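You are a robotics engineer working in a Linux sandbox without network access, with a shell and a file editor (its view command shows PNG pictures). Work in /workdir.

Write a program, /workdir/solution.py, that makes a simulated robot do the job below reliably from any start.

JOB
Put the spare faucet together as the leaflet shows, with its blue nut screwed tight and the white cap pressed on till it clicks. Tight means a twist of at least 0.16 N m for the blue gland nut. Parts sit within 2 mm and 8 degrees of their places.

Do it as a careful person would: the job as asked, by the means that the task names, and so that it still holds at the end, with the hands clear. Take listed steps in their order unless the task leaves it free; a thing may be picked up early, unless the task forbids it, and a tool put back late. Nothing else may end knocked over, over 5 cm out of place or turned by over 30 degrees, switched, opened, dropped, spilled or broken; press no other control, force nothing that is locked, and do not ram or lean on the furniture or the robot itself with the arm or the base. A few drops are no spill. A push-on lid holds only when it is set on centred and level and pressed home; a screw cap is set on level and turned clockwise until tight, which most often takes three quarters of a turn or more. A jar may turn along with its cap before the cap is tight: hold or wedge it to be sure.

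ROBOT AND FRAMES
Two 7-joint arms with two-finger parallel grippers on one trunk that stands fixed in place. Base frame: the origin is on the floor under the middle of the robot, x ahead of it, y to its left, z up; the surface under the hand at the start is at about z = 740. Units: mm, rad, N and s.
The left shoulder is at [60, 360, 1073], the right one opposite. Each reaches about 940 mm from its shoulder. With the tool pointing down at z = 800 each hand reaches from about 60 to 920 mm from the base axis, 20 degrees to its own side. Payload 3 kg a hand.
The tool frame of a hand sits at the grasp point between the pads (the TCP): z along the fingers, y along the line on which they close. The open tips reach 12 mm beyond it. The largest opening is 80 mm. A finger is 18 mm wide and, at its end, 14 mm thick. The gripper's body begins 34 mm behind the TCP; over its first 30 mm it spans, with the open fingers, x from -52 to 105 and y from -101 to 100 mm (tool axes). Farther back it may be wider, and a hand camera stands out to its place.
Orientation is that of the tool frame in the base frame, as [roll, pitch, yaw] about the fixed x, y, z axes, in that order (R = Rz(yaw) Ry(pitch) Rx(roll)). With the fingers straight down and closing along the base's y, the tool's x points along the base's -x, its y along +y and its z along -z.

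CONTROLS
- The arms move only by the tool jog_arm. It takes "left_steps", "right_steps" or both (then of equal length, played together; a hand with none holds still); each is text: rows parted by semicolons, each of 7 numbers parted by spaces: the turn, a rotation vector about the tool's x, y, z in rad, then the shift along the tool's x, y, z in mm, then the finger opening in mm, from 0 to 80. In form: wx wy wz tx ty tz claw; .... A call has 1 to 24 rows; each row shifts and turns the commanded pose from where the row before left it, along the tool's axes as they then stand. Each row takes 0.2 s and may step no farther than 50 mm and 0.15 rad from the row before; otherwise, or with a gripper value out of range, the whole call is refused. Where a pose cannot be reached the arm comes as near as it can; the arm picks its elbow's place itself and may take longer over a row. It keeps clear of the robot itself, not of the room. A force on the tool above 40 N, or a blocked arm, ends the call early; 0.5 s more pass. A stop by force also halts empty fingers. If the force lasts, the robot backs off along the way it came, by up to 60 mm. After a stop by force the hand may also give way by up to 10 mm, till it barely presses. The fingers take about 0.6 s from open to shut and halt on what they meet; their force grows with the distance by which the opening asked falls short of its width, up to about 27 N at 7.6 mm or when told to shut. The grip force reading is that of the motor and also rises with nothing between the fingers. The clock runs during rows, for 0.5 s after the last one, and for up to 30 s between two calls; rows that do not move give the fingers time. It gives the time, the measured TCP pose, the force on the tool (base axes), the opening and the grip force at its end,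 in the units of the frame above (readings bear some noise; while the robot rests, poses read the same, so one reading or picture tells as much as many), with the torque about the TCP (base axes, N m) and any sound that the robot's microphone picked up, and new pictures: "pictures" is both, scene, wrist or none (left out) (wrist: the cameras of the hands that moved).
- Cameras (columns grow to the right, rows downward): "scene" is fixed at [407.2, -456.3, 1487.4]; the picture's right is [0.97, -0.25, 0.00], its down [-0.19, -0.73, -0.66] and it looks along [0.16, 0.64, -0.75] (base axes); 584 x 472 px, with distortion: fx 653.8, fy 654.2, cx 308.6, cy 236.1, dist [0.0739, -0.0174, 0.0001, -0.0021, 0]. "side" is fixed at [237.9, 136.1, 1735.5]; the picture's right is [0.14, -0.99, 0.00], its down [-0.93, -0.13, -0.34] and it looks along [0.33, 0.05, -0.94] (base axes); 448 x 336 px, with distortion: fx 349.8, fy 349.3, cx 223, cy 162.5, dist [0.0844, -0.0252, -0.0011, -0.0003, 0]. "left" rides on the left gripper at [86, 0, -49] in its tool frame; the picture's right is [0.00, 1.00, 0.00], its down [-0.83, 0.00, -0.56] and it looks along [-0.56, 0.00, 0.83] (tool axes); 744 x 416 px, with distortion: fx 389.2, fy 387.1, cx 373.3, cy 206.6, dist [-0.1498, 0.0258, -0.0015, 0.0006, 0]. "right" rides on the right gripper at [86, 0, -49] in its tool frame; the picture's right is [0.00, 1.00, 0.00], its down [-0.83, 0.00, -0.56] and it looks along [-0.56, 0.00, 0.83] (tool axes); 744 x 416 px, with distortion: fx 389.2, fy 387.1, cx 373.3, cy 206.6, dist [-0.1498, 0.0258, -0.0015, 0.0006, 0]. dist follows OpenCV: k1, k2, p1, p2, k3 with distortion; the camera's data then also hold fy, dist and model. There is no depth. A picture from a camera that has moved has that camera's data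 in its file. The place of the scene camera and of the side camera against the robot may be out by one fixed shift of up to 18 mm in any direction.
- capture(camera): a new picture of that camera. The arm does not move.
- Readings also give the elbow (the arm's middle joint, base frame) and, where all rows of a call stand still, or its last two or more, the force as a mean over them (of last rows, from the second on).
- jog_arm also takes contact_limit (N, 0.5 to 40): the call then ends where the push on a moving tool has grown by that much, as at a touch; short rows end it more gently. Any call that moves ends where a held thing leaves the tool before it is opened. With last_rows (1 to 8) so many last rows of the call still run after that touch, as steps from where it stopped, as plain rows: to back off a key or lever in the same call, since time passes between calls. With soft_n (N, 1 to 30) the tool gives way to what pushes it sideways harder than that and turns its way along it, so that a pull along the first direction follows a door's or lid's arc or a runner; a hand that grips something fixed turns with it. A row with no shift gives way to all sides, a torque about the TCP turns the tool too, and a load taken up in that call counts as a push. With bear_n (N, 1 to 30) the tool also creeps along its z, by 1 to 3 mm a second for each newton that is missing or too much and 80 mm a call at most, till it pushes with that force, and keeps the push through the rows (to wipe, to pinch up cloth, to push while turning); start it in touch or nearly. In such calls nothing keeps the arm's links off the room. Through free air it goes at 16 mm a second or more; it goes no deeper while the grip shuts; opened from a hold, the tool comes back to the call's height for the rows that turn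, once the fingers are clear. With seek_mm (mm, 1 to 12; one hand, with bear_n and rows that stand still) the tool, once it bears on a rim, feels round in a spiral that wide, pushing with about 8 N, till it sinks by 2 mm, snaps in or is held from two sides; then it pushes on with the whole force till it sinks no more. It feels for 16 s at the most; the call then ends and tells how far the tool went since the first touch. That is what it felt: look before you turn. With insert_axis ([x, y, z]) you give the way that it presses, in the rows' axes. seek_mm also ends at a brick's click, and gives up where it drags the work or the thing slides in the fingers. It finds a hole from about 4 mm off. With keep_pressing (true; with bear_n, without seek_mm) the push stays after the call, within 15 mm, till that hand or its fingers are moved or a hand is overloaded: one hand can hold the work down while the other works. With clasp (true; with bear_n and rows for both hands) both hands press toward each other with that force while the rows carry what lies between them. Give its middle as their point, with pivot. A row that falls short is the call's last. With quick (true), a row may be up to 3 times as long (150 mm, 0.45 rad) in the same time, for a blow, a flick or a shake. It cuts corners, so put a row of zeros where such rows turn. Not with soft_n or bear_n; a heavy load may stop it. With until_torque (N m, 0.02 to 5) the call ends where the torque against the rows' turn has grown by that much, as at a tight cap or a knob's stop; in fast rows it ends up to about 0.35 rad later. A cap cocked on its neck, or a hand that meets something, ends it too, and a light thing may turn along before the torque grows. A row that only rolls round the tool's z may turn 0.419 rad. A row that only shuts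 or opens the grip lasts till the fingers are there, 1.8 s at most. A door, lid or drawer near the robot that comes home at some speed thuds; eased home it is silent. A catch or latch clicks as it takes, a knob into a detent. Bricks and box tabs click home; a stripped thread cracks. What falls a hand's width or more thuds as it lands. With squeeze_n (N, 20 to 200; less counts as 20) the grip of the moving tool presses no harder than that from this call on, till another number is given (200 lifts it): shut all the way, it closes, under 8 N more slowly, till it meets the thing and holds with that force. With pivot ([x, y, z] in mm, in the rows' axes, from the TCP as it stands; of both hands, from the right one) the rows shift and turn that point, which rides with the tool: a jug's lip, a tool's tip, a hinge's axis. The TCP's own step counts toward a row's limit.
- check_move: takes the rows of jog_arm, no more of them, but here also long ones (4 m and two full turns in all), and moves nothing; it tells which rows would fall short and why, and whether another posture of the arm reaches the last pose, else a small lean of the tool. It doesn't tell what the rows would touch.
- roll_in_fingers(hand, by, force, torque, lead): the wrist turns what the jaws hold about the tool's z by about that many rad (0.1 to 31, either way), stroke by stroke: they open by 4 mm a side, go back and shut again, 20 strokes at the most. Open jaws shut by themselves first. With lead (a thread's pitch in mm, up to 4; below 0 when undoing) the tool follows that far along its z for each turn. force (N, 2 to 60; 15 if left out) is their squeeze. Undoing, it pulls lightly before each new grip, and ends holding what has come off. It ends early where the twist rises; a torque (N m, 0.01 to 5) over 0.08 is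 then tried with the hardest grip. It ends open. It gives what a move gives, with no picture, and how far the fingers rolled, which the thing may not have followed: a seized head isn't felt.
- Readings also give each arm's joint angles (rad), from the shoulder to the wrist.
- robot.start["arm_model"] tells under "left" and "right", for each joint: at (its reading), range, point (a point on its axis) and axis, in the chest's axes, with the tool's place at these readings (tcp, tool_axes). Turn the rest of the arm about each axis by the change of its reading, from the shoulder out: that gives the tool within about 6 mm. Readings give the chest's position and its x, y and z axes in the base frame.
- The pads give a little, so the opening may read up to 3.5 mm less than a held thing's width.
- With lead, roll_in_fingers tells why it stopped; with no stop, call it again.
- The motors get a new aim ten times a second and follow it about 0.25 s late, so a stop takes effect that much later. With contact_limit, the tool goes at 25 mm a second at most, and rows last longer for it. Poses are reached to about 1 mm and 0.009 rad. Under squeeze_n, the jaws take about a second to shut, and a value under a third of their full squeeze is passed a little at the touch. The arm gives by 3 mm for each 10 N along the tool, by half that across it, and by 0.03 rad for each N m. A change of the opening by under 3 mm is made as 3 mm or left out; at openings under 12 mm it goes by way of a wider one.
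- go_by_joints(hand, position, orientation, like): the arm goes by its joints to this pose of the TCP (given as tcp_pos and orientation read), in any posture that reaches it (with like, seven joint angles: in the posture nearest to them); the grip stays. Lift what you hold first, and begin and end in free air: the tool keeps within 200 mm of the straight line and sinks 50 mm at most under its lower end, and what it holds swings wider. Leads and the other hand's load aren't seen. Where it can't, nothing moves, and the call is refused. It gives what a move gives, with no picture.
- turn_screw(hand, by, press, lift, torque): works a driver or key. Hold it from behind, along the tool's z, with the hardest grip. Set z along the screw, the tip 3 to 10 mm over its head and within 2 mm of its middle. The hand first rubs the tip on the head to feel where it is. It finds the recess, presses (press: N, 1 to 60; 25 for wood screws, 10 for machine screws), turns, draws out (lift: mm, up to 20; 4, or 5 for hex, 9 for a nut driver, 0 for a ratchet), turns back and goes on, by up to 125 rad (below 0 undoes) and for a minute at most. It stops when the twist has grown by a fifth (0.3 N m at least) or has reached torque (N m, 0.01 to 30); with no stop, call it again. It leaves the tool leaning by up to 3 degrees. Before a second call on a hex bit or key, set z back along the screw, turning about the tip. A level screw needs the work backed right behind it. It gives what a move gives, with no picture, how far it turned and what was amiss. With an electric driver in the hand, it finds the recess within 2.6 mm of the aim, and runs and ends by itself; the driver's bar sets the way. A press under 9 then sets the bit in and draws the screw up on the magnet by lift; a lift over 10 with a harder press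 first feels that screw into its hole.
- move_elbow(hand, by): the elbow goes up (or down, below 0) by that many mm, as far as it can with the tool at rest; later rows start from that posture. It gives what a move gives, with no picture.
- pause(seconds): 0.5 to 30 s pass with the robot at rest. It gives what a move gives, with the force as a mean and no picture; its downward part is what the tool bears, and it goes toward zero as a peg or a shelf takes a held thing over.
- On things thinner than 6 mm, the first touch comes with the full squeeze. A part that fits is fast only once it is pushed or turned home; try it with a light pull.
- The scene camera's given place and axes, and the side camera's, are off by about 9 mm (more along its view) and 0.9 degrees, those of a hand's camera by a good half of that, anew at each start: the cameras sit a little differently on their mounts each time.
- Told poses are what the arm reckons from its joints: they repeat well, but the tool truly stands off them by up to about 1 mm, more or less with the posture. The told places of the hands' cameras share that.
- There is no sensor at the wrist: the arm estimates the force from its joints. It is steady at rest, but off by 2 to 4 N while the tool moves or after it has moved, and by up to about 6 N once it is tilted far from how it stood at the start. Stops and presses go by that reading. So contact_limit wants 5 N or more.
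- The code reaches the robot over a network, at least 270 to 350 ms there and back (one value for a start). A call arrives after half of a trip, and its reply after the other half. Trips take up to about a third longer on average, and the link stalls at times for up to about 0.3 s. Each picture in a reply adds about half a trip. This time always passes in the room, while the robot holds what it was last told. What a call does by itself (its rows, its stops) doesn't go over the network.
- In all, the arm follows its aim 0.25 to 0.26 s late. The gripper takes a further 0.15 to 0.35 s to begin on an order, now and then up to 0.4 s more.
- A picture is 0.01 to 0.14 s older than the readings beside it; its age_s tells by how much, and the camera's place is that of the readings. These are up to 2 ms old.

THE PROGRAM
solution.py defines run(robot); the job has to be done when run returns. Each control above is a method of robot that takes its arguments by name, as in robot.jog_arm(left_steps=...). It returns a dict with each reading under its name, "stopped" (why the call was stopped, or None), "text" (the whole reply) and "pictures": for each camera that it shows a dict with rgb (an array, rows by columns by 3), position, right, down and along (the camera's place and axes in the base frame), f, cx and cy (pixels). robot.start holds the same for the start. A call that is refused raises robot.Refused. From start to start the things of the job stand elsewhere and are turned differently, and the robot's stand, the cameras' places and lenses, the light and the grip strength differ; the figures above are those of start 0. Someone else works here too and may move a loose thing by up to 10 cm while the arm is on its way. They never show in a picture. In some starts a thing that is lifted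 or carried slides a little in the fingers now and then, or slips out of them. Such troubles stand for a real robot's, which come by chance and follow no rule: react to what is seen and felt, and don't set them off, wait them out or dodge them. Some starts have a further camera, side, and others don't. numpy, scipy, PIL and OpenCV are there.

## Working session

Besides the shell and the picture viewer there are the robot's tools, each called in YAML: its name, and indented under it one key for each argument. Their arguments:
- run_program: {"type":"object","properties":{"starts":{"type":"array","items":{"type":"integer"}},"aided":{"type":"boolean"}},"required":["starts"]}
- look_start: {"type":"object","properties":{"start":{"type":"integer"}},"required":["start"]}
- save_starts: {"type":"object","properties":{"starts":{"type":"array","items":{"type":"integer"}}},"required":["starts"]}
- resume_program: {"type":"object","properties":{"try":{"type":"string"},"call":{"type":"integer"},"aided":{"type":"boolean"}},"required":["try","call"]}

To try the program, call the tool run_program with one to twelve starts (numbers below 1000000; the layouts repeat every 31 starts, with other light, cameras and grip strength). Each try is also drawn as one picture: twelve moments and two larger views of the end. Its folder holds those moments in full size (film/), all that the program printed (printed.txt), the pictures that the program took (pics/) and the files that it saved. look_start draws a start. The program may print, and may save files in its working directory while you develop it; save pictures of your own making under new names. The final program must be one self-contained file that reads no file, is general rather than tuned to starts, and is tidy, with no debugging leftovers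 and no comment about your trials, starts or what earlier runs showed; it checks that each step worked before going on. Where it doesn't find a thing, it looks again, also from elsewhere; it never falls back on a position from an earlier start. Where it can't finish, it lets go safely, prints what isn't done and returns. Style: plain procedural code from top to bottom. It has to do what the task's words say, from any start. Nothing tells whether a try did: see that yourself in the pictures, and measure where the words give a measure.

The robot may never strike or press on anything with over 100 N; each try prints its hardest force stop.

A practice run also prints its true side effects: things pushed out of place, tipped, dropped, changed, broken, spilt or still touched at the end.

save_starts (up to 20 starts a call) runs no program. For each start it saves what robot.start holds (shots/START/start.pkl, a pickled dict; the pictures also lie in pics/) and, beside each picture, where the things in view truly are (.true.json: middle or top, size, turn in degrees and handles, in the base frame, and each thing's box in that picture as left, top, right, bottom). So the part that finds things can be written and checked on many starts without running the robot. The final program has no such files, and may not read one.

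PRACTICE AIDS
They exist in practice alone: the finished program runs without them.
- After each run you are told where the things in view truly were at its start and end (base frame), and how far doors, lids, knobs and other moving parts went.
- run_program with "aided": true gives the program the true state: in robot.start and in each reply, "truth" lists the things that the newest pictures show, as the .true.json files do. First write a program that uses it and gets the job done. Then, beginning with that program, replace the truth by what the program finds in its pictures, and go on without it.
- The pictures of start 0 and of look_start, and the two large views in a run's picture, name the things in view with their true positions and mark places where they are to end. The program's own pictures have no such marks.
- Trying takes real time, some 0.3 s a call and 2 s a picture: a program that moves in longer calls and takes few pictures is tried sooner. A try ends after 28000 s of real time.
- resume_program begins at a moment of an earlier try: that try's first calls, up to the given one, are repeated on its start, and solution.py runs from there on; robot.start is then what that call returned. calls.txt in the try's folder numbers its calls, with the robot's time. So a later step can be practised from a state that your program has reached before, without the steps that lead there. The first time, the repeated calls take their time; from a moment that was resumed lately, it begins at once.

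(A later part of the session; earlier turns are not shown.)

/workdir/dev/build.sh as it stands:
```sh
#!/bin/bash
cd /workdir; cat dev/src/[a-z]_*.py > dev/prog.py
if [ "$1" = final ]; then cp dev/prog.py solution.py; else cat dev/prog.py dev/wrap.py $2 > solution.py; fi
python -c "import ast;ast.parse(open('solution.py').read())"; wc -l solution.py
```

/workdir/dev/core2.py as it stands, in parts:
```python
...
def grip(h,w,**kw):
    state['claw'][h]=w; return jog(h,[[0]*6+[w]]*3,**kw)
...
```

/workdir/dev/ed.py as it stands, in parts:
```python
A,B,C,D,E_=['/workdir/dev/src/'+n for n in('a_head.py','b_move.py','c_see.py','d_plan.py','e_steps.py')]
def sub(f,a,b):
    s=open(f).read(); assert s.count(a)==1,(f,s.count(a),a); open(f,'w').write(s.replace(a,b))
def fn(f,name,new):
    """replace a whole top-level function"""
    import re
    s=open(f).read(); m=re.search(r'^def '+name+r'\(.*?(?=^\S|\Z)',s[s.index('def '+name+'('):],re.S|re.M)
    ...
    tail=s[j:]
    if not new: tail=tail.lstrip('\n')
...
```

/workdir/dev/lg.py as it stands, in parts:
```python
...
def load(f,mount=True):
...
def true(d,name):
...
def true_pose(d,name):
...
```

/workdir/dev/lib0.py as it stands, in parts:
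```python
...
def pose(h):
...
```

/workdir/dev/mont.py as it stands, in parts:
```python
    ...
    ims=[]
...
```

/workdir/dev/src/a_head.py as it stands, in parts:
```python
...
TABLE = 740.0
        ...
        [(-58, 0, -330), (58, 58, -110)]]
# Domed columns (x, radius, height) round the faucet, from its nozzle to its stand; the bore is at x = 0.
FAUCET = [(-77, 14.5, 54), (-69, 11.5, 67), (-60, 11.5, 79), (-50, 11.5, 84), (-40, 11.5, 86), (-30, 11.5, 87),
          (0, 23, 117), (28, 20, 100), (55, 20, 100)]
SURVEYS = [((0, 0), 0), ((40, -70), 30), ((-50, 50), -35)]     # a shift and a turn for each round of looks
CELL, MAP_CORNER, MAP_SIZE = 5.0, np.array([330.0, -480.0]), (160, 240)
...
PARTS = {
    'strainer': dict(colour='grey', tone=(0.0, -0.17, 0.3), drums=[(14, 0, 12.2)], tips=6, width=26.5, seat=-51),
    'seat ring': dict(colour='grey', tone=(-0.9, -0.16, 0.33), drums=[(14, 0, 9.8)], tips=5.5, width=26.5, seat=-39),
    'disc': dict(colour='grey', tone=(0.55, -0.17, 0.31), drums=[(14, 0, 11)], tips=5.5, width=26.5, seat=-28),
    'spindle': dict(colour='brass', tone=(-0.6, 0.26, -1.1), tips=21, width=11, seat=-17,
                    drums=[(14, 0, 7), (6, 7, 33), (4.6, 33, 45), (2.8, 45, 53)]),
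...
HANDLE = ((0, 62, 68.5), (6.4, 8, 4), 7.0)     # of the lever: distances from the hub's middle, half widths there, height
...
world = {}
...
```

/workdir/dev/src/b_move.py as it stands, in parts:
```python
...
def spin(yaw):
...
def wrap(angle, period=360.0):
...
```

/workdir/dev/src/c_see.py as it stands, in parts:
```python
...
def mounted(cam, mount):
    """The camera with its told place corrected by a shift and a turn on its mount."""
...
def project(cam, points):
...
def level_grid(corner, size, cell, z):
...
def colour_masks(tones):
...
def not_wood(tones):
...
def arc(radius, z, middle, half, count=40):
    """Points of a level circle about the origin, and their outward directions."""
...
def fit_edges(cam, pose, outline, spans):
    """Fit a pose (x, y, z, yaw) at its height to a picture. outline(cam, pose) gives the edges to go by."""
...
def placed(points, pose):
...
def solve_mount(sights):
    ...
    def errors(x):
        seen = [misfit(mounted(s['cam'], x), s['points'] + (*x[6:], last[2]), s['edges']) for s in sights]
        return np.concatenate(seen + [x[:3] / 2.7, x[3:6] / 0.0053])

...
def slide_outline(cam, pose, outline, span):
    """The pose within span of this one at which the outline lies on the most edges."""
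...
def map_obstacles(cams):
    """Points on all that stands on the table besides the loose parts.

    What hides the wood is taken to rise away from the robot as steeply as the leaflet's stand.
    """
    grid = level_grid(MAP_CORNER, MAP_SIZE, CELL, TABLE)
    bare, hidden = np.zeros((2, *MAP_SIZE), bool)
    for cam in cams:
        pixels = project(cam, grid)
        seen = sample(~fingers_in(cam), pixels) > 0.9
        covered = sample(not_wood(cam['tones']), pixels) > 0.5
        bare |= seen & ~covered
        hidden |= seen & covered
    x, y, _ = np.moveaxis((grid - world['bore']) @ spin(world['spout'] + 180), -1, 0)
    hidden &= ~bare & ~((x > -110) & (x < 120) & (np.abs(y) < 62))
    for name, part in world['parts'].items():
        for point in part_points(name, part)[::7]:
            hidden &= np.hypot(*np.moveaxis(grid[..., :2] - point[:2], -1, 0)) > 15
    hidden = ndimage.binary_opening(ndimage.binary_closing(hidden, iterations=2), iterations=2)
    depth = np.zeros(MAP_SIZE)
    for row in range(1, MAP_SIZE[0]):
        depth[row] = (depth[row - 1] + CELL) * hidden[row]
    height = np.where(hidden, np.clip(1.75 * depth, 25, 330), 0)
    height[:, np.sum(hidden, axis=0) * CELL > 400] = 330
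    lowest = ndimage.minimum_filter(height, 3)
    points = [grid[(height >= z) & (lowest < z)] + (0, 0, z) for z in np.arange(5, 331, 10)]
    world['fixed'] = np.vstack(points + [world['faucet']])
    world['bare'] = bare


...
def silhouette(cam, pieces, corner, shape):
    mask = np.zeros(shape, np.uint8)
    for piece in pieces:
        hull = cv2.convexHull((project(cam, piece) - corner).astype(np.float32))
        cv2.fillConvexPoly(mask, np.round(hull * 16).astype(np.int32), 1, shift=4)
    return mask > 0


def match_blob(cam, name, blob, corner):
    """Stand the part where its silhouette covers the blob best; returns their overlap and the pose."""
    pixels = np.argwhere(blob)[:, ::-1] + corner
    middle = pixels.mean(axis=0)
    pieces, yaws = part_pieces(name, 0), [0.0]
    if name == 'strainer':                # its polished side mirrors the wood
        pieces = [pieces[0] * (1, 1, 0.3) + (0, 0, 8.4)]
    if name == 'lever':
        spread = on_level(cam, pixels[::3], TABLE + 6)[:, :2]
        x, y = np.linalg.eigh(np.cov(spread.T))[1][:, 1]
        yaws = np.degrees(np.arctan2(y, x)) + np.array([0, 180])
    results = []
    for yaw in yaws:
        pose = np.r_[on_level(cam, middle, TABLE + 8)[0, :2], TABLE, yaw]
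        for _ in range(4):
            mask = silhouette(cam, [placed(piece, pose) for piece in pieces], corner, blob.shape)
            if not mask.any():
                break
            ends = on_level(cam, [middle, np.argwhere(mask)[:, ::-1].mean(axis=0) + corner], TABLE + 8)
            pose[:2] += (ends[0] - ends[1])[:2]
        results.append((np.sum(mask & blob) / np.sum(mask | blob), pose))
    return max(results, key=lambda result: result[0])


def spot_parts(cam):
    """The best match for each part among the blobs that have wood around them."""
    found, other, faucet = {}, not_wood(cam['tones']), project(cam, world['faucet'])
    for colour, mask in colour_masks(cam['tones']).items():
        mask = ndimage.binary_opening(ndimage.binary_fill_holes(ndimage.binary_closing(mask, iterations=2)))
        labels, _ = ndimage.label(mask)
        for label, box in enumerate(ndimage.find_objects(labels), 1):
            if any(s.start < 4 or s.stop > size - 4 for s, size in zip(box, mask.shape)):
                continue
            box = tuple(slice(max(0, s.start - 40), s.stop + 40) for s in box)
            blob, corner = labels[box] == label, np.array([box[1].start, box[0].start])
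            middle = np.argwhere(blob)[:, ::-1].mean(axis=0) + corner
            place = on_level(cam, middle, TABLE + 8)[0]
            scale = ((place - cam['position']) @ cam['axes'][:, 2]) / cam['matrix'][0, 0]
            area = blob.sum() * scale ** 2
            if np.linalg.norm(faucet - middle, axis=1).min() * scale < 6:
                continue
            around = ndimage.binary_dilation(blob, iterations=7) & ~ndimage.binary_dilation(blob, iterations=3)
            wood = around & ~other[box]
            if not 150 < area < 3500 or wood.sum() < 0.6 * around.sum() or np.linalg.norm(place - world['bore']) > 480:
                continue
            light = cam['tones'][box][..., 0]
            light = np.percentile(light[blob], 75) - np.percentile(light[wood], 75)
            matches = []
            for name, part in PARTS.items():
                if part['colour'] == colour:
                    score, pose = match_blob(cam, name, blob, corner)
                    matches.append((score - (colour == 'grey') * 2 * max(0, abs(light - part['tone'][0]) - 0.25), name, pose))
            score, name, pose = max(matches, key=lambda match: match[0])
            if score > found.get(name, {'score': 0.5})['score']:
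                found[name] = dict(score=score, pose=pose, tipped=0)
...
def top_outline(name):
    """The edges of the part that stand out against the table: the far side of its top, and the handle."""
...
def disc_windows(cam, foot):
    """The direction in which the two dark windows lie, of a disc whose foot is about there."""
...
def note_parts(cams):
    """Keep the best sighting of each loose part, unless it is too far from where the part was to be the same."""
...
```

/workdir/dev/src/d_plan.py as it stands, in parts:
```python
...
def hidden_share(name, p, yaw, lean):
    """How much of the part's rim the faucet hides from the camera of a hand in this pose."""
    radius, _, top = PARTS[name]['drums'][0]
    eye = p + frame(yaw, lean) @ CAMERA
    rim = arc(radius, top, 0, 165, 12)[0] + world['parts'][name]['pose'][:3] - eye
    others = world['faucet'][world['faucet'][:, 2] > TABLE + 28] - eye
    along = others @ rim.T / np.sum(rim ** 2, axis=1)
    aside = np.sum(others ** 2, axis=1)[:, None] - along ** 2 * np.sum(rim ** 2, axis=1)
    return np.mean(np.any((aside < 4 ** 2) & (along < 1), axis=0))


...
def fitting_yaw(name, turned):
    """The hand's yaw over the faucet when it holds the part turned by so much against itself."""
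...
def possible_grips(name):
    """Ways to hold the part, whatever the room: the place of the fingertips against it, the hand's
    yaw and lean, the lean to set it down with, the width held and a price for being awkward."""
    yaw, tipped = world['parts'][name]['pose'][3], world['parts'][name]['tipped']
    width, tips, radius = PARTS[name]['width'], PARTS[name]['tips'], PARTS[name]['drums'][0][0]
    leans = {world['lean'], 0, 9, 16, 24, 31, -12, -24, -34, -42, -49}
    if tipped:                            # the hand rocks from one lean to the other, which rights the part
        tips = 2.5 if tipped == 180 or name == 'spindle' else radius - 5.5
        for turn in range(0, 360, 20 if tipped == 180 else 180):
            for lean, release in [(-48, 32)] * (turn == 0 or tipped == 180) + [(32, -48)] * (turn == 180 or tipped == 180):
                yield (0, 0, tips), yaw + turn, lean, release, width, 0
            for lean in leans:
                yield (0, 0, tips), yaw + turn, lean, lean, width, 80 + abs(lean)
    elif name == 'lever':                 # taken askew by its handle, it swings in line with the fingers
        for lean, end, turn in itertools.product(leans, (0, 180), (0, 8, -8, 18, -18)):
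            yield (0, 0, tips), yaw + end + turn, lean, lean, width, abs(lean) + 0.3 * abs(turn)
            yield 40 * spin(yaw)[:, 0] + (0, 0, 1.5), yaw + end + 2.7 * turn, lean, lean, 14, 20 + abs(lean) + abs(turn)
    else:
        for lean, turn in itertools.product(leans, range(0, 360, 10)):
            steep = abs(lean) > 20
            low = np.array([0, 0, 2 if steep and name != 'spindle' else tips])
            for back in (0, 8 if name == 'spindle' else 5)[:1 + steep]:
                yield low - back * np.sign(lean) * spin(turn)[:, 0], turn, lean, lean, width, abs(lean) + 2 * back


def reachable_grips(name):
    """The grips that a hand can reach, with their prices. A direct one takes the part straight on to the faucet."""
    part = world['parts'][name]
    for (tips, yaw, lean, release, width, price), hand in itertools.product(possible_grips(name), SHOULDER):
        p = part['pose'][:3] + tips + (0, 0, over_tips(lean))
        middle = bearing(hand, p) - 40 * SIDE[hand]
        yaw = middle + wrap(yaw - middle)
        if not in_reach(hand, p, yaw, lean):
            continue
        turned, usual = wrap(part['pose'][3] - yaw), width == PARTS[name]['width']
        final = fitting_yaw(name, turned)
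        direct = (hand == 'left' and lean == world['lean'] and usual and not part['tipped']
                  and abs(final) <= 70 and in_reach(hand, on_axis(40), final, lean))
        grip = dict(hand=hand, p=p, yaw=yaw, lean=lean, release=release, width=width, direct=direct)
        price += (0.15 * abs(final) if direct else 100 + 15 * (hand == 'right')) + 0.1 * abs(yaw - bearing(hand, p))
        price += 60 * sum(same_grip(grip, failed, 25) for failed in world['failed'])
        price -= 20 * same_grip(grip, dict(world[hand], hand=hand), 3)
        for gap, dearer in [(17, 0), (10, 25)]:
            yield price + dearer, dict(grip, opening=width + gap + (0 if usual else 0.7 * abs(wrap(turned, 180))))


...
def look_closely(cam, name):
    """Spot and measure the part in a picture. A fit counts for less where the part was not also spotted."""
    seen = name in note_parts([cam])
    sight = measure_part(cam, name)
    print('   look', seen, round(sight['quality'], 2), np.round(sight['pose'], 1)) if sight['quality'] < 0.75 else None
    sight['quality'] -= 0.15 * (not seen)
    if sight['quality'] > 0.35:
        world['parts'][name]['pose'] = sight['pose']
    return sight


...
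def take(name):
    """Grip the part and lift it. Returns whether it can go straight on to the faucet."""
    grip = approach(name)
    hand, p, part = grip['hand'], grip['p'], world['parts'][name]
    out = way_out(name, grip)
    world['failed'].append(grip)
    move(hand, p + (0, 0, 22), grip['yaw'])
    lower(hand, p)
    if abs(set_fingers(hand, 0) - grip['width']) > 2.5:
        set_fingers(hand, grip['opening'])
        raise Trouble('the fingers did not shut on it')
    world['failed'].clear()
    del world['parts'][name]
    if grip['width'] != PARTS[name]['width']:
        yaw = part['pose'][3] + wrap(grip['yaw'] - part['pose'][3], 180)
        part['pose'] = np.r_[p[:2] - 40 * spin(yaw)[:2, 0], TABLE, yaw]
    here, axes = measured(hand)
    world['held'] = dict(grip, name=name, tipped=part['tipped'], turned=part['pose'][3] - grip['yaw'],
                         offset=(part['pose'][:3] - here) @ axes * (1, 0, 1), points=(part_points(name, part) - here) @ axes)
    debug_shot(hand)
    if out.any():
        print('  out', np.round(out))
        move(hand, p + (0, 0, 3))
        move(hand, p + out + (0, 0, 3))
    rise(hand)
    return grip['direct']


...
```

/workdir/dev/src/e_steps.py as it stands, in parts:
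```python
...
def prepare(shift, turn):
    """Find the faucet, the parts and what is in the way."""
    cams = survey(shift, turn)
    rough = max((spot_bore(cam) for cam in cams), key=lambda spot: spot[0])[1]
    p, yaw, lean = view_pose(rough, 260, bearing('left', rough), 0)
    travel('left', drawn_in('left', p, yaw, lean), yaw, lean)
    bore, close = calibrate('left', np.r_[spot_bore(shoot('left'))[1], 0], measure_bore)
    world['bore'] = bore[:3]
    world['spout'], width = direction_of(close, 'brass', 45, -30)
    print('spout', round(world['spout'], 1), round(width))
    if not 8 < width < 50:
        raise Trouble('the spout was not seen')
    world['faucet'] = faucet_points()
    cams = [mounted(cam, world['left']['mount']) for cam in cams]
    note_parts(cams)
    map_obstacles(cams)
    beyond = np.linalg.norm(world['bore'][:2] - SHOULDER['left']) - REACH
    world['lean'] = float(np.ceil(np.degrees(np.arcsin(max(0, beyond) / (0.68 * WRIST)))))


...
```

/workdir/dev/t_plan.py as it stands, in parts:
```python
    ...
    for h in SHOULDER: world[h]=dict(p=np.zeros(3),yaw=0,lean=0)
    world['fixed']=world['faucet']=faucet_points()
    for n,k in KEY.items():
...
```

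View /workdir/dev/m.png

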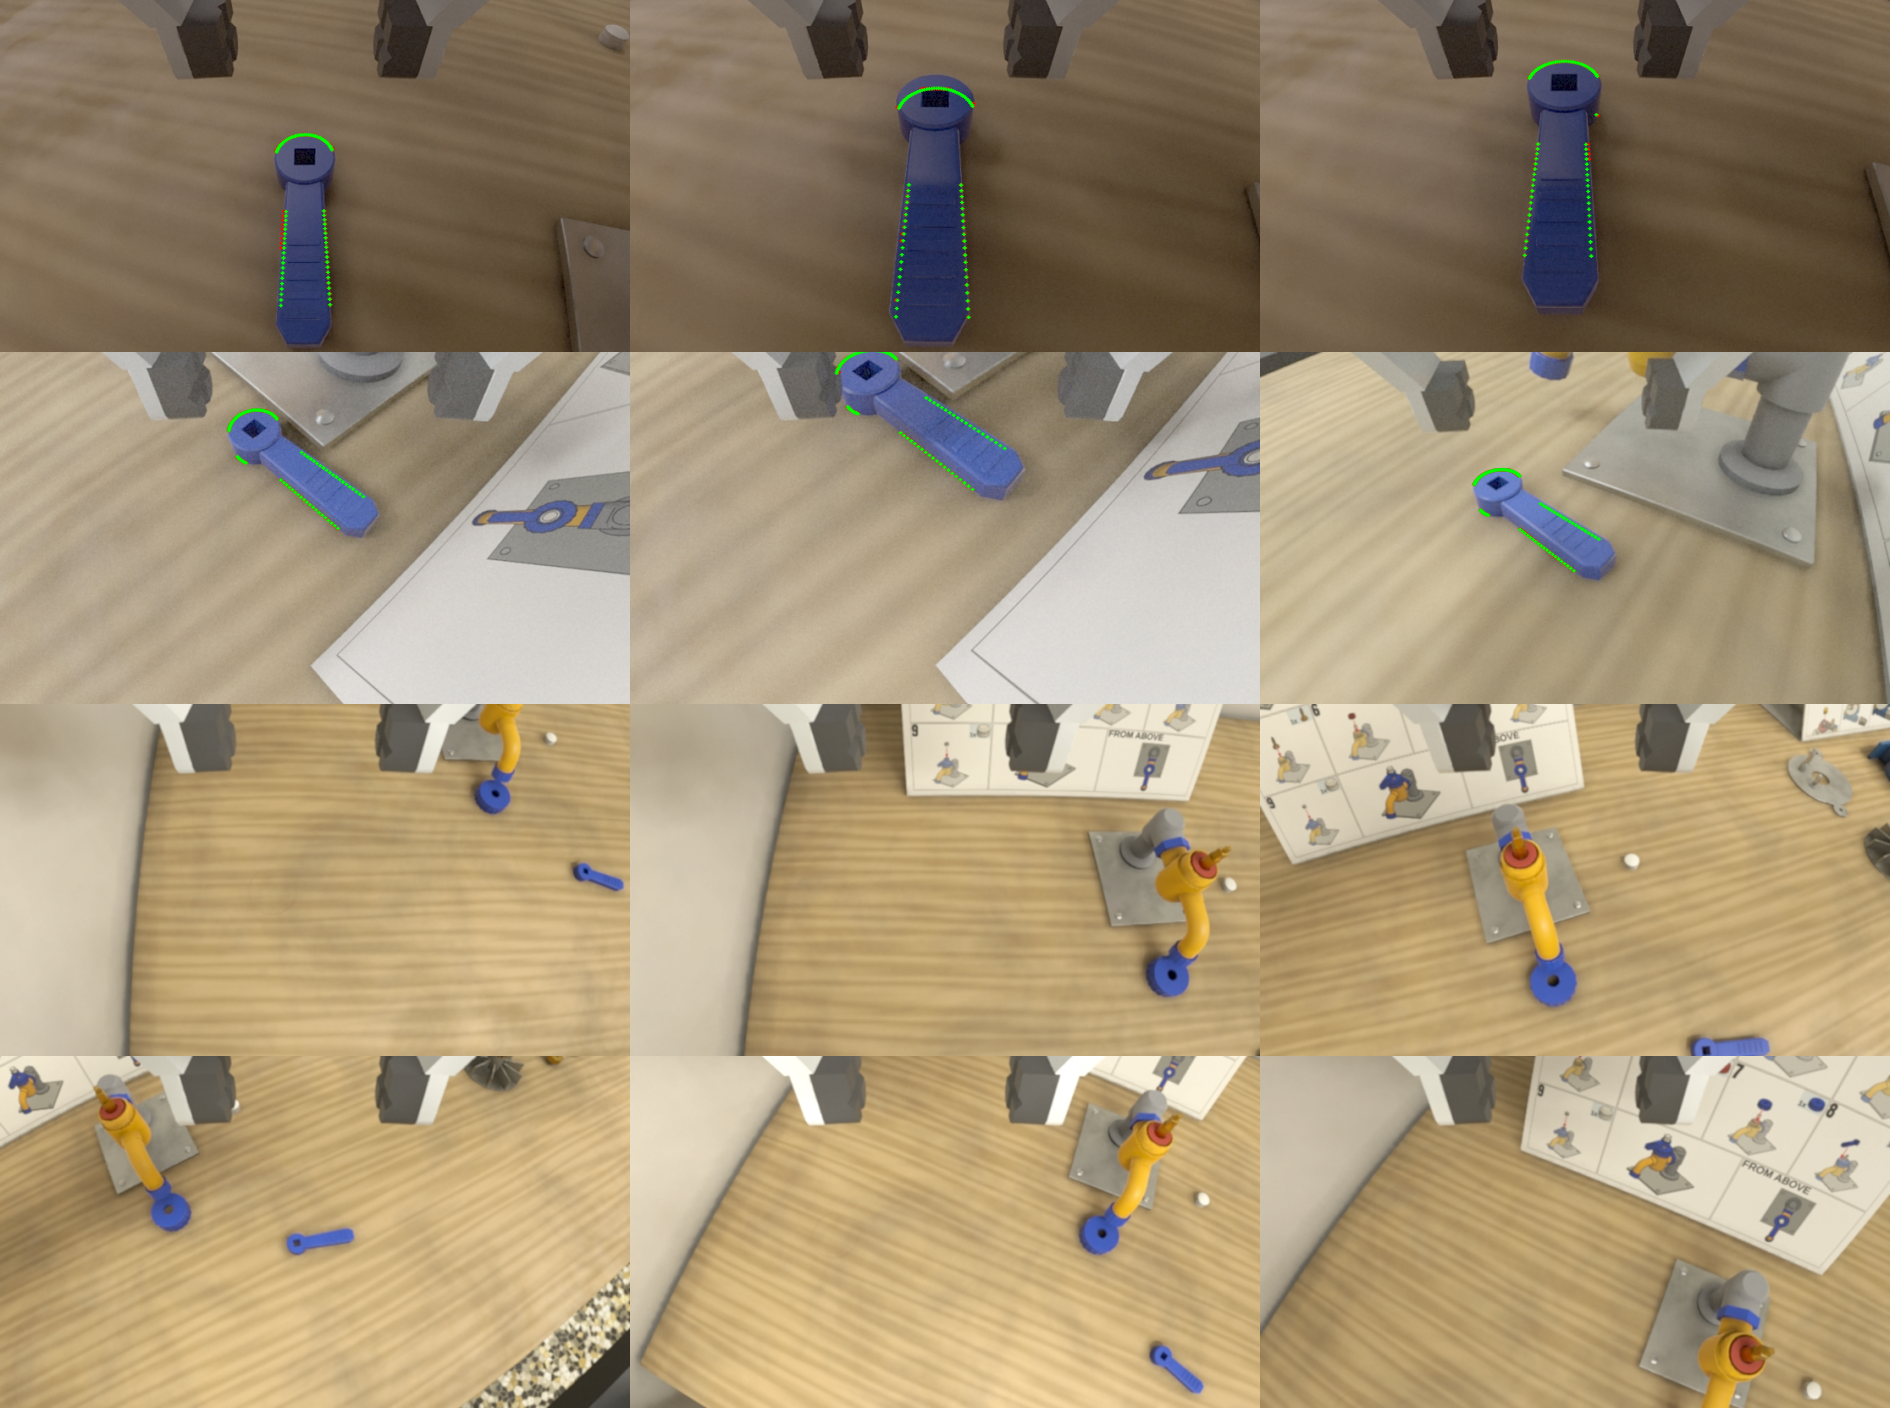

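```bash
cd /workdir; cat > /tmp/e.py <<'EOF'
import sys; sys.path.insert(0,'/workdir/dev')
from ed import *
s=open(A).read(); i=s.index('# Domed columns'); j=s.index('SURVEYS =')
open(A,'w').write(s[:i]+'''# Balls (x, height, radius) that make up the faucet from its nozzle to its stand, and its plate; the bore is at x = 0.
FAUCET = [(-77, 38, 15), (-69, 55, 11.5), (-60, 67, 11.5), (-50, 72, 11.5), (-40, 74, 11.5), (-30, 75, 11.5),
          (0, 58, 23), (0, 76, 23), (0, 94, 23), (28, 80, 20), (55, 80, 20)]
PLATE = np.array([[-31, -60, 0], [100, 60, 5]])
'''+s[j:])
fn(C,'faucet_points','''
def on_faucet(points):
    return placed(np.asarray(points), (*world['bore'][:2], TABLE, world['spout'] + 180))


def faucet_pieces(margin=0.0):
    ball = np.vstack([arc(np.cos(up), np.sin(up), 0, 171, 20)[0] for up in np.radians([-65, -30, 0, 30, 65])])
    return [on_faucet(ball * (radius + margin) + (x, 0, z)) for x, z, radius in FAUCET]


def faucet_points():
    """Points on the faucet, on its plate and round the space under it."""
    under = [arc(radius, z, 0, 171, 20)[0] + (x, 0, 0) for x, top, radius in FAUCET for z in np.arange(5, top, 9)]
    return np.vstack(faucet_pieces() + [on_faucet(points) for points in under]
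                     + [on_faucet(level_grid(PLATE[0], (27, 25), 5.0, PLATE[1, 2]).reshape(-1, 3))])
''')
sub(C,"np.vstack(points + [world['faucet']])","np.vstack(points + [faucet_points()])")
sub(E_,"world['faucet'] = faucet_points()","world['faucet'] = np.vstack(faucet_pieces())")
sub(D,"others = world['faucet'][world['faucet'][:, 2] > TABLE + 28] - eye","others = world['faucet'] - eye")
sub(C,'''def match_blob(cam, name, blob, corner):
    """Stand the part where its silhouette covers the blob best; returns their overlap and the pose."""''','''def match_blob(cam, name, blob, corner, hidden):
    """Stand the part where what would be seen of it covers the blob best; returns their overlap and the pose."""''')
sub(C,'''            mask = silhouette(cam, [placed(piece, pose) for piece in pieces], corner, blob.shape)
''','''            whole = silhouette(cam, [placed(piece, pose) for piece in pieces], corner, blob.shape)
            mask = whole & ~hidden
''')
sub(C,"np.sum(mask & blob) / np.sum(mask | blob), pose","np.sum(mask & blob) / (np.sum(mask | blob) + 0.3 * np.sum(whole & hidden)), pose")
sub(C,'''    found, other, faucet = {}, not_wood(cam['tones']), project(cam, world['faucet'])
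    for colour, mask in colour_masks(cam['tones']).items():
        mask = ndimage.binary_opening(ndimage.binary_fill_holes(ndimage.binary_closing(mask, iterations=2)))
''','''    found, other = {}, not_wood(cam['tones'])
    faucet, plate = (silhouette(cam, pieces, (0, 0), other.shape) for pieces in
                     (faucet_pieces(4), [on_faucet(list(itertools.product(*(PLATE + [[-3], [3]]).T)))]))
    for colour, mask in colour_masks(cam['tones']).items():
        hidden = faucet | plate if colour == 'grey' else faucet
        mask = ndimage.binary_fill_holes(ndimage.binary_closing(mask & ~hidden, iterations=2))
        mask = ndimage.binary_opening(mask & ~hidden)
''')
sub(C,'''            if np.linalg.norm(faucet - middle, axis=1).min() * scale < 6:
                continue
''','')
sub(C,'''            wood = around & ~other[box]
            if not 150 < area < 3500 or wood.sum() < 0.6 * around.sum() or np.linalg.norm(place - world['bore']) > 480:
                continue
''','''            wood = around & ~other[box]
            if (not 150 < area < 3500 or wood.sum() <= 0.6 * np.sum(around & ~faucet[box] & ~plate[box])
                    or np.linalg.norm(place - world['bore']) > 480):
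                continue
''')
sub(C,"match_blob(cam, name, blob, corner)\n                    matches","match_blob(cam, name, blob, corner, hidden[box])\n                    matches")
sub(C,'''    mask = np.zeros(shape, np.uint8)
    for piece in pieces:
''','''    mask = np.zeros(shape, np.uint8)
    for piece in pieces:
        piece = piece[(piece - cam['position']) @ cam['axes'][:, 2] > 5]
        if not len(piece):
            continue
''')
fn(C,'measure_part','''
def measure_part(cam, name, guesses):
    """The exact pose of a part that stands close to the camera, near one of these poses."""
    outline = top_outline(name)
    sights = [fit_edges(cam, slide_outline(cam, pose, outline, 5), outline, (4, 2.5, 2)) for pose in guesses]
    sight = max(sights, key=lambda sight: sight['quality'])
    if name == 'disc':
        sight['pose'][3] = disc_windows(cam, sight['pose'][:3])
    return sight
''')
sub(D,'''    seen = name in note_parts([cam])
    sight = measure_part(cam, name)
''','''    before = world['parts'][name]['pose']
    seen = name in note_parts([cam])
    sight = measure_part(cam, name, [world['parts'][name]['pose'], before][:1 + seen])
''')
sub(D,'''    elif name == 'lever':                 # taken askew by its handle, it swings in line with the fingers
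        for lean, end, turn in itertools.product(leans, (0, 180), (0, 8, -8, 18, -18)):
            yield (0, 0, tips), yaw + end + turn, lean, lean, width, abs(lean) + 0.3 * abs(turn)
            yield 40 * spin(yaw)[:, 0] + (0, 0, 1.5), yaw + end + 2.7 * turn, lean, lean, 14, 20 + abs(lean) + abs(turn)
''','''    elif name == 'lever':                 # by its hub, by its handle, or from any side by the hub's top
        for lean, end in itertools.product(leans, (0, 180)):
            for turn in (0, 8, -8, 18, -18):
                yield (0, 0, tips), yaw + end + turn, lean, lean, width, abs(lean) + 0.3 * abs(turn)
            yield 40 * spin(yaw)[:, 0] + (0, 0, 1.5), yaw + end, lean, lean, 14, 20 + abs(lean)
        for turn in range(0, 360, 10):
            yield (0, 0, HANDLE[2] + 0.6), turn, 0, 0, width, 30
''')
sub(D,'''        turned, usual = wrap(part['pose'][3] - yaw), width == PARTS[name]['width']
        final = fitting_yaw(name, turned)
''','''        final = fitting_yaw(name, wrap(part['pose'][3] - yaw))
        usual = np.allclose(tips, (0, 0, PARTS[name]['tips']))
''')
sub(D,"opening=width + gap + (0 if usual else 0.7 * abs(wrap(turned, 180))))","opening=width + gap)")
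sub(D,'''    if grip['width'] != PARTS[name]['width']:
        yaw = part['pose'][3] + wrap(grip['yaw'] - part['pose'][3], 180)
        part['pose'] = np.r_[p[:2] - 40 * spin(yaw)[:2, 0], TABLE, yaw]
''','')
sub(C,"x[:3] / 2.7,","x[:3] / (2.7, 2.7, 4.5),")
sub('/workdir/dev/lg.py',"world['faucet']=faucet_points()","world['faucet']=np.vstack(faucet_pieces())")
sub('/workdir/dev/t_plan.py',"world['fixed']=world['faucet']=faucet_points()","world['fixed']=faucet_points(); world['faucet']=np.vstack(faucet_pieces())")
EOF
python /tmp/e.py; dev/build.sh; python dev/t_plan.py 0 2 5 6 18 25 27 28 29; cat > dev/t_spot.py <<'EOF'
import sys; sys.path.insert(0,'dev')
from lg import *
# spot_parts against the truth on the survey pictures of logged runs
for run in sys.argv[1:]:
  for r in sorted(glob.glob(f'runs/{run}*')):
    if not os.path.exists(r+'/world.pkl'): continue
    w=pickle.load(open(r+'/world.pkl','rb')); best={}; wrong=[]; T={}; cnt={}
    for f in sorted(glob.glob(r+'/p00[1-4]_*')):
        d=load(f); world.update(bore=w['bore'],spout=180 if abs(w.get('spout',180))<90 else w.get('spout',180)); cam=mounted(d['cam'],w['left']['mount'])
        for n in PARTS:
            if true(d,n): T[n]=true_pose(d,n)
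        for n,p in spot_parts(cam).items():
            if p['score']<0.6: continue
            cnt[n]=cnt.get(n,0)+1
            if p['score']>best.get(n,{'score':0})['score']: best[n]=p
            if n in T and np.linalg.norm(p['pose'][:2]-T[n][:2])>12: wrong.append((d['n'],n,round(float(p['score']),2),*np.round(p['pose'][:2]).tolist()))
    print(r[5:],' '.join(f"{n[:4]}:{cnt[n]},{best[n]['score']:.2f},{np.linalg.norm(best[n]['pose'][:2]-T[n][:2]):.0f}" if n in best and n in T else f'{n[:4]}:--' for n in PARTS),wrong or '')
EOF
python dev/t_spot.py 033 031_start155 026_start182 023 022 020
```

```text
1220 solution.py
0 | 1.6 | lever:l -30 0 w22 o39 r4 h0.0
2 | 2.7 | spindle:l -80 24 w11 o28 r17 h0.0 | packing ring:l -90 -34 w26.5 o44 r11 h0.0 | lever:l 50 0 w22 o39 r20 h0.0
5 | 3.2 | disc:l 30 0 w26.5 o44 r7 h0.0 | nut:l -10 31 w43.7 o61 r9 h0.0 out[-15.  26.] | cap:l 40 9 w17 o34 r30 h0.0
6 | 3.0 | disc:l -80 31 w26.5 o44 r3 h0.0 out[3. 5.] | lever:r 90 0 w22 o39 r8 h0.0
18 | 2.4 | disc:l 50 16 w26.5 o44 r11 h0.0 | packing ring:l -30 31 w26.5 o44 r9 h0.0 out[ 0. 12.] | lever:r 97 0 w22 o39 r60 h0.0
25 | 1.5 | lever:l 68 0 w22 o39 r8 h0.0 | cap:l -50 31 w17 o34 r14 h0.0
27 | 2.6 | strainer:l -130 0 w26.5 o44 r6 h0.2 | spindle:l -90 31 w11 o21 r7 h0.0 out[3. 5.] | packing ring:l 20 0 w26.5 o44 r9 h0.0
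28 | 0.7 | packing ring:l 70 0 w26.5 o44 r9 h0.0 | nut:l 20 0 w43.7 o61 r7 h0.0
29 | 2.2 | seat ring:l -50 31 w26.5 o44 r12 h0.0 out[3. 5.] | spindle:l 70 16 w11 o28 r20 h0.0
033_start157 stra:2,0.93,1 seat:2,0.79,1 disc:2,0.96,1 spin:4,0.86,1 pack:3,0.91,3 nut:2,0.91,1 leve:3,0.90,2 cap:3,0.94,1 
033_start160 stra:3,0.83,1 seat:-- disc:4,0.93,1 spin:4,0.85,1 pack:3,0.91,1 nut:4,0.88,2 leve:2,0.87,1 cap:4,0.80,1 
033_start161 stra:3,0.96,1 seat:4,0.80,0 disc:4,0.92,1 spin:3,0.82,1 pack:2,0.93,1 nut:2,0.89,0 leve:1,0.85,1 cap:2,0.90,1 
033_start29 stra:2,0.89,3 seat:4,0.77,1 disc:4,0.94,2 spin:4,0.90,1 pack:2,0.94,3 nut:3,0.95,2 leve:3,0.90,3 cap:2,0.92,2 
031_start155 stra:1,0.93,2 seat:2,0.69,2 disc:1,0.90,3 spin:3,0.86,3 pack:4,0.96,2 nut:4,0.94,2 leve:4,0.92,2 cap:2,0.89,2 
026_start182 stra:2,0.89,2 seat:3,0.70,1 disc:4,0.93,2 spin:4,0.92,1 pack:4,0.93,2 nut:3,0.91,1 leve:3,0.90,2 cap:4,0.86,3 
023_start129 stra:3,0.84,2 seat:1,0.61,2 disc:4,0.90,2 spin:4,0.88,2 pack:3,0.91,2 nut:4,0.89,1 leve:1,0.88,1 cap:4,0.82,3 
023_start148 stra:4,0.92,2 seat:2,0.78,1 disc:3,0.88,1 spin:3,0.86,2 pack:4,0.93,2 nut:3,0.94,1 leve:2,0.85,2 cap:4,0.91,1 
022_start128 stra:3,0.95,1 seat:4,0.79,2 disc:2,0.95,3 spin:1,0.77,4 pack:3,0.95,1 nut:2,0.94,3 leve:3,0.89,0 cap:4,0.85,1 
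022_start148 stra:4,0.92,1 seat:2,0.76,0 disc:3,0.86,1 spin:3,0.85,1 pack:4,0.93,1 nut:3,0.94,1 leve:2,0.85,1 cap:4,0.91,1 
020_start124 stra:1,0.93,2 seat:2,0.70,2 disc:1,0.89,0 spin:3,0.87,1 pack:4,0.96,2 nut:4,0.94,1 leve:4,0.92,4 cap:2,0.91,3 
020_start125 stra:4,0.87,1 seat:1,0.73,1 disc:2,0.96,1 spin:2,0.79,2 pack:2,0.91,2 nut:3,0.92,1 leve:4,0.85,1 cap:2,0.90,1 [(1, 'lever', 0.62, 737.0, -82.0)]
020_start126 stra:2,0.92,1 seat:2,0.72,1 disc:2,0.93,2 spin:4,0.89,2 pack:3,0.95,1 nut:2,0.91,1 leve:3,0.93,1 cap:3,0.90,2 
020_start127 stra:1,0.93,2 seat:2,0.72,3 disc:4,0.92,1 spin:2,0.84,3 pack:4,0.93,2 nut:2,0.95,3 leve:3,0.89,1 cap:2,0.89,3 
```

```bash
cd /workdir && cat dev/build.sh && wc -l dev/src/*.py && cat dev/src/a_head.py dev/src/b_move.py
```

```text
#!/bin/bash
cd /workdir; cat dev/src/[a-z]_*.py > dev/prog.py
if [ "$1" = final ]; then cp dev/prog.py solution.py; else cat dev/prog.py dev/wrap.py $2 > solution.py; fi
python -c "import ast;ast.parse(open('solution.py').read())"; wc -l solution.py
   66 dev/src/a_head.py
  159 dev/src/b_move.py
  448 dev/src/c_see.py
  246 dev/src/d_plan.py
  249 dev/src/e_steps.py
 1168 total
"""Put the spare faucet together in the leaflet's order.

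The left hand surveys the table, calibrates its camera on the faucet's bore and fits the parts
one by one. A part that it cannot take as it must go in is first moved to a free spot.
Lengths are in mm and angles in degrees, in the base frame unless said otherwise.
"""
import itertools

import cv2
import numpy as np
from scipy import ndimage
from scipy.optimize import least_squares
from scipy.spatial.distance import cdist
from scipy.spatial.transform import Rotation

TABLE = 740.0
RIM = TABLE + 105.0          # top of the faucet's bore
CARRY = RIM + 80.0           # height of the TCP on the way
TIP = 12.5                   # the fingertips reach this far beyond the TCP
WRIST = 207.0                # from the TCP back to the point that limits the reach
REACH = 795.0
SHOULDER = {'left': np.array([60.0, 360.0]), 'right': np.array([60.0, -360.0])}
SIDE = {'left': 1, 'right': -1}           # the arms mirror each other
PARK = {'left': (600, 370, 1020), 'right': (360, -540, 1060)}
CAMERA = np.array([86.0, 0.0, -49.0])     # in the tool frame
SIGHT = np.array([-0.563, 0.0, 0.827])
# Boxes round half of the hand in the tool frame: its body in three steps, a plug, the camera, its strut, the wrist.
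HAND = [[(-20, 0, -55), (20, 101, -34)], [(-26, 0, -80), (26, 101, -55)], [(-34, 0, -160), (34, 101, -80)],
        [(-52, 0, -82), (0, 20, -42)], [(72, 0, -80), (106, 22, -45)], [(0, 0, -95), (90, 12, -68)],
        [(-58, 0, -330), (58, 58, -110)]]
# Balls (x, height, radius) that make up the faucet from its nozzle to its stand, and its plate; the bore is at x = 0.
FAUCET = [(-77, 38, 15), (-69, 55, 11.5), (-60, 67, 11.5), (-50, 72, 11.5), (-40, 74, 11.5), (-30, 75, 11.5),
          (0, 58, 23), (0, 76, 23), (0, 94, 23), (28, 80, 20), (55, 80, 20)]
PLATE = np.array([[-31, -60, 0], [100, 60, 5]])
SURVEYS = [((0, 0), 0), ((40, -70), 30), ((-50, 50), -35)]     # a shift and a turn for each round of looks
CELL, MAP_CORNER, MAP_SIZE = 5.0, np.array([330.0, -480.0]), (160, 240)

# In the leaflet's order. drums: (radius, from, to) over the part's foot; tone: log brightness,
# red and blue against the wood; tips: height of the fingertips over the foot in the grip;
# width: the opening then; seat: height of the foot against the rim when fitted.
PARTS = {
    'strainer': dict(colour='grey', tone=(0.0, -0.17, 0.3), drums=[(14, 0, 12.2)], tips=6, width=26.5, seat=-51),
    'seat ring': dict(colour='grey', tone=(-0.9, -0.16, 0.33), drums=[(14, 0, 9.8)], tips=5.5, width=26.5, seat=-39),
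    'disc': dict(colour='grey', tone=(0.55, -0.17, 0.31), drums=[(14, 0, 11)], tips=5.5, width=26.5, seat=-28),
    'spindle': dict(colour='brass', tone=(-0.6, 0.26, -1.1), tips=21, width=11, seat=-17,
                    drums=[(14, 0, 7), (6, 7, 33), (4.6, 33, 45), (2.8, 45, 53)]),
    'packing ring': dict(colour='red', tone=(-1.0, 0.8, 0.1), drums=[(14, 0, 10.2)], tips=5.5, width=26.5, seat=-9),
    'nut': dict(colour='blue', tone=(-0.65, -0.55, 1.27), drums=[(22.5, 0, 16.3)], tips=6, width=43.7, seat=-10),
    'lever': dict(colour='blue', tone=(-0.65, -0.55, 1.27), drums=[(11.5, 0, 11.5)], tips=2.5, width=22, seat=16),
    'cap': dict(colour='grey', tone=(0.55, -0.17, 0.31), drums=[(9, 0, 11.5)], tips=4, width=17, seat=29),
}
HANDLE = ((0, 62, 68.5), (6.4, 8, 4), 7.0)     # of the lever: distances from the hub's middle, half widths there, height
SPINDLE_TOP = 36.0           # over the rim
SQUARE = 7.0                 # the opening on the spindle's square

world = {}


class Trouble(Exception):
    """A step did not go as it should; it may be tried again."""


class Lost(Exception):
    """The job cannot be finished."""


# ---------------------------------------------------------------- moving

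def spin(yaw):
    return Rotation.from_euler('z', yaw, degrees=True).as_matrix()


def frame(yaw, lean):
    """Tool axes with the fingers down; a positive lean points them away from the camera."""
    return spin(yaw) @ Rotation.from_euler('y', -lean, degrees=True).as_matrix() @ np.diag([-1.0, 1.0, -1.0])


def wrap(angle, period=360.0):
    return (angle + period / 2) % period - period / 2


def bearing(hand, p):
    x, y = np.asarray(p)[:2] - SHOULDER[hand]
    return np.degrees(np.arctan2(y, x))


def in_reach(hand, p, yaw, lean):
    """Whether the arm gets there without stretching fully or running a wrist joint to its end."""
    fingers = frame(yaw, lean)[:, 2]
    wrist = np.asarray(p) - WRIST * fingers
    far, az = np.linalg.norm(wrist[:2] - SHOULDER[hand]), bearing(hand, wrist)
    outward = np.degrees(np.arcsin(fingers @ spin(az)[:, 0]))
    return (max(290, 7 * outward + 230) < far <= REACH - 0.25 * max(0.0, wrist[2] - 1130)
            and -190 <= SIDE[hand] * (yaw - az) <= 108)


def drawn_in(hand, p, yaw, lean):
    """The nearest place on the way to the shoulder that is in reach and clear of what stands on the table."""
    for back in range(0, 400, 4):
        nearer = p - back * spin(bearing(hand, p))[:, 0]
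        if in_reach(hand, nearer, yaw, lean) and clearance(obstacles(), nearer, yaw, lean, 80) > 15:
            return nearer
    raise Trouble('a place to look from is out of reach')


def measured(hand):
    reply = world['reply']
    axes = Rotation.from_euler('xyz', reply[hand + '_orientation']).as_matrix()
    return np.array(reply[hand + '_tcp_pos'], float), axes


def adopt_pose(hand):
    """Take the measured pose for the commanded one; the last joint tells how the wrist is wound."""
    p, axes = measured(hand)
    wound = bearing(hand, p) + SIDE[hand] * np.degrees(world['reply'][hand + '_joint angles'][6])
    yaw = wound + wrap(np.degrees(np.arctan2(-axes[0, 1], axes[1, 1])) - wound)
    world[hand].update(p=p, axes=axes, yaw=yaw, lean=np.degrees(np.arcsin(-axes[2, 0])))


def jog(hand, rows, **options):
    """Play the rows and return why they were stopped, or None."""
    for first in range(0, len(rows), 24):
        text = '; '.join(' '.join(f'{v:.5f}' for v in [*row, world[hand]['opening']]) for row in rows[first:first + 24])
        world['reply'] = world['robot'].jog_arm(**{hand + '_steps': text}, **options)
        if world['reply']['stopped']:
            return world['reply']['stopped']
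    return None


def move(hand, p, yaw=None, lean=None, step=45.0, **limit):
    """Move straight. With a limit of force or torque, the result says whether that ended the move."""
    arm = world[hand]
    start = np.array([*arm['p'], arm['yaw'], arm['lean']])
    goal = np.array([*p, arm['yaw'] if yaw is None else yaw, arm['lean'] if lean is None else lean], float)
    way = goal - start
    count = max(np.linalg.norm(way[:3]) / step, np.linalg.norm(way[3:]) / 7.0, 0.5)
    count = int(np.ceil(count if limit else 1.5 * count))
    rows, here, axes = [], arm['p'], arm['axes']
    for t in np.arange(1, count + 1) / count:
        pose = start + way * (t if limit else t * t * (3 - 2 * t))
        turned = frame(*pose[3:])
        rows.append([*Rotation.from_matrix(axes.T @ turned).as_rotvec(), *(axes.T @ (pose[:3] - here))])
        here, axes = pose[:3], turned
    stopped = jog(hand, rows, **limit)
    if not stopped:
        arm.update(p=goal[:3], axes=axes, yaw=goal[3], lean=goal[4])
        if not limit and np.linalg.norm(measured(hand)[0] - goal[:3]) > 30:
            adopt_pose(hand)
            raise Trouble('the arm fell short of its aim')
        return False
    if 'contact_limit' in limit and 'as much as was asked' in stopped:
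        along = np.clip((measured(hand)[0] - start[:3]) @ way[:3] / (way[:3] @ way[:3]), 0, 1)
        arm['p'] = start[:3] + along * way[:3]
        return True
    adopt_pose(hand)
    if 'until_torque' in limit and ('torque' in stopped or 'twist' in stopped):
        return True
    raise Trouble(stopped)


def move_exactly(hand, p, yaw=None, lean=None):
    """Move in free air and take out what error is left."""
    move(hand, p, yaw, lean)
    for _ in range(3):
        here, axes = measured(hand)
        twisted = Rotation.from_matrix(axes.T @ world[hand]['axes']).magnitude() > 0.012
        if np.linalg.norm((here - p) * (1, 1, 0.6)) < 0.6 and not twisted:
            break
        world[hand].update(p=here, axes=axes if twisted else world[hand]['axes'])
        move(hand, p)


def lower(hand, p):
    """Go down where nothing should be in the way."""
    if move(hand, p, step=5, contact_limit=9):
        raise Trouble('the hand met something on its way down')
    move_exactly(hand, p)


def set_fingers(hand, opening):
    world[hand]['opening'] = float(np.clip(opening, 0, 80))
    jog(hand, [[0] * 6] * 2)
    return world['reply'][hand + '_opening']


def rise(hand):
    x, y, z = world[hand]['p']
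    if z < CARRY - 1:
        move(hand, (x, y, CARRY))


def raise_elbow(hand):
    """The elbow drifts sideways over many moves, to where the forearm could meet a wall."""
    arm = world[hand]
    out = world['reply'][hand + '_elbow'][:2] - SHOULDER[hand]
    if not -50 < SIDE[hand] * out @ spin(bearing(hand, arm['p'] - WRIST * arm['axes'][:, 2]))[:2, 1] < 30:
        world['reply'] = world['robot'].move_elbow(hand=hand, by=100)


def travel(hand, p, yaw, lean):
    """Go up, across and down, turning on the robot's side of the table if the way is tight."""
    if p is not PARK[hand]:
        park('right' if hand == 'left' else 'left')
    rise(hand)
    raise_elbow(hand)
    arm = world[hand]
    start = np.array([*arm['p'], arm['yaw'], arm['lean']])
    goal = np.array([p[0], p[1], max(p[2], CARRY), yaw, lean])
    poses = start + np.linspace(0, 1, 15)[:, None] * (goal - start)
    room = [clearance(world['fixed'], pose[:3], *pose[3:], arm['opening']) for pose in poses]
    if min(room) < min(room[0], room[-1], 25) - 3:
        print('  via', np.round(room))
        middle = on_axis(100) - (170, 0, 0)
        move(hand, middle)
        move(hand, middle, yaw, lean)
    move(hand, goal[:3], yaw, lean)
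    raise_elbow(hand)
    move_exactly(hand, np.array(p, float))


def park(hand):
    if np.linalg.norm(world[hand]['p'] - PARK[hand]) > 10:
        travel(hand, PARK[hand], bearing(hand, PARK[hand]), 0)
```

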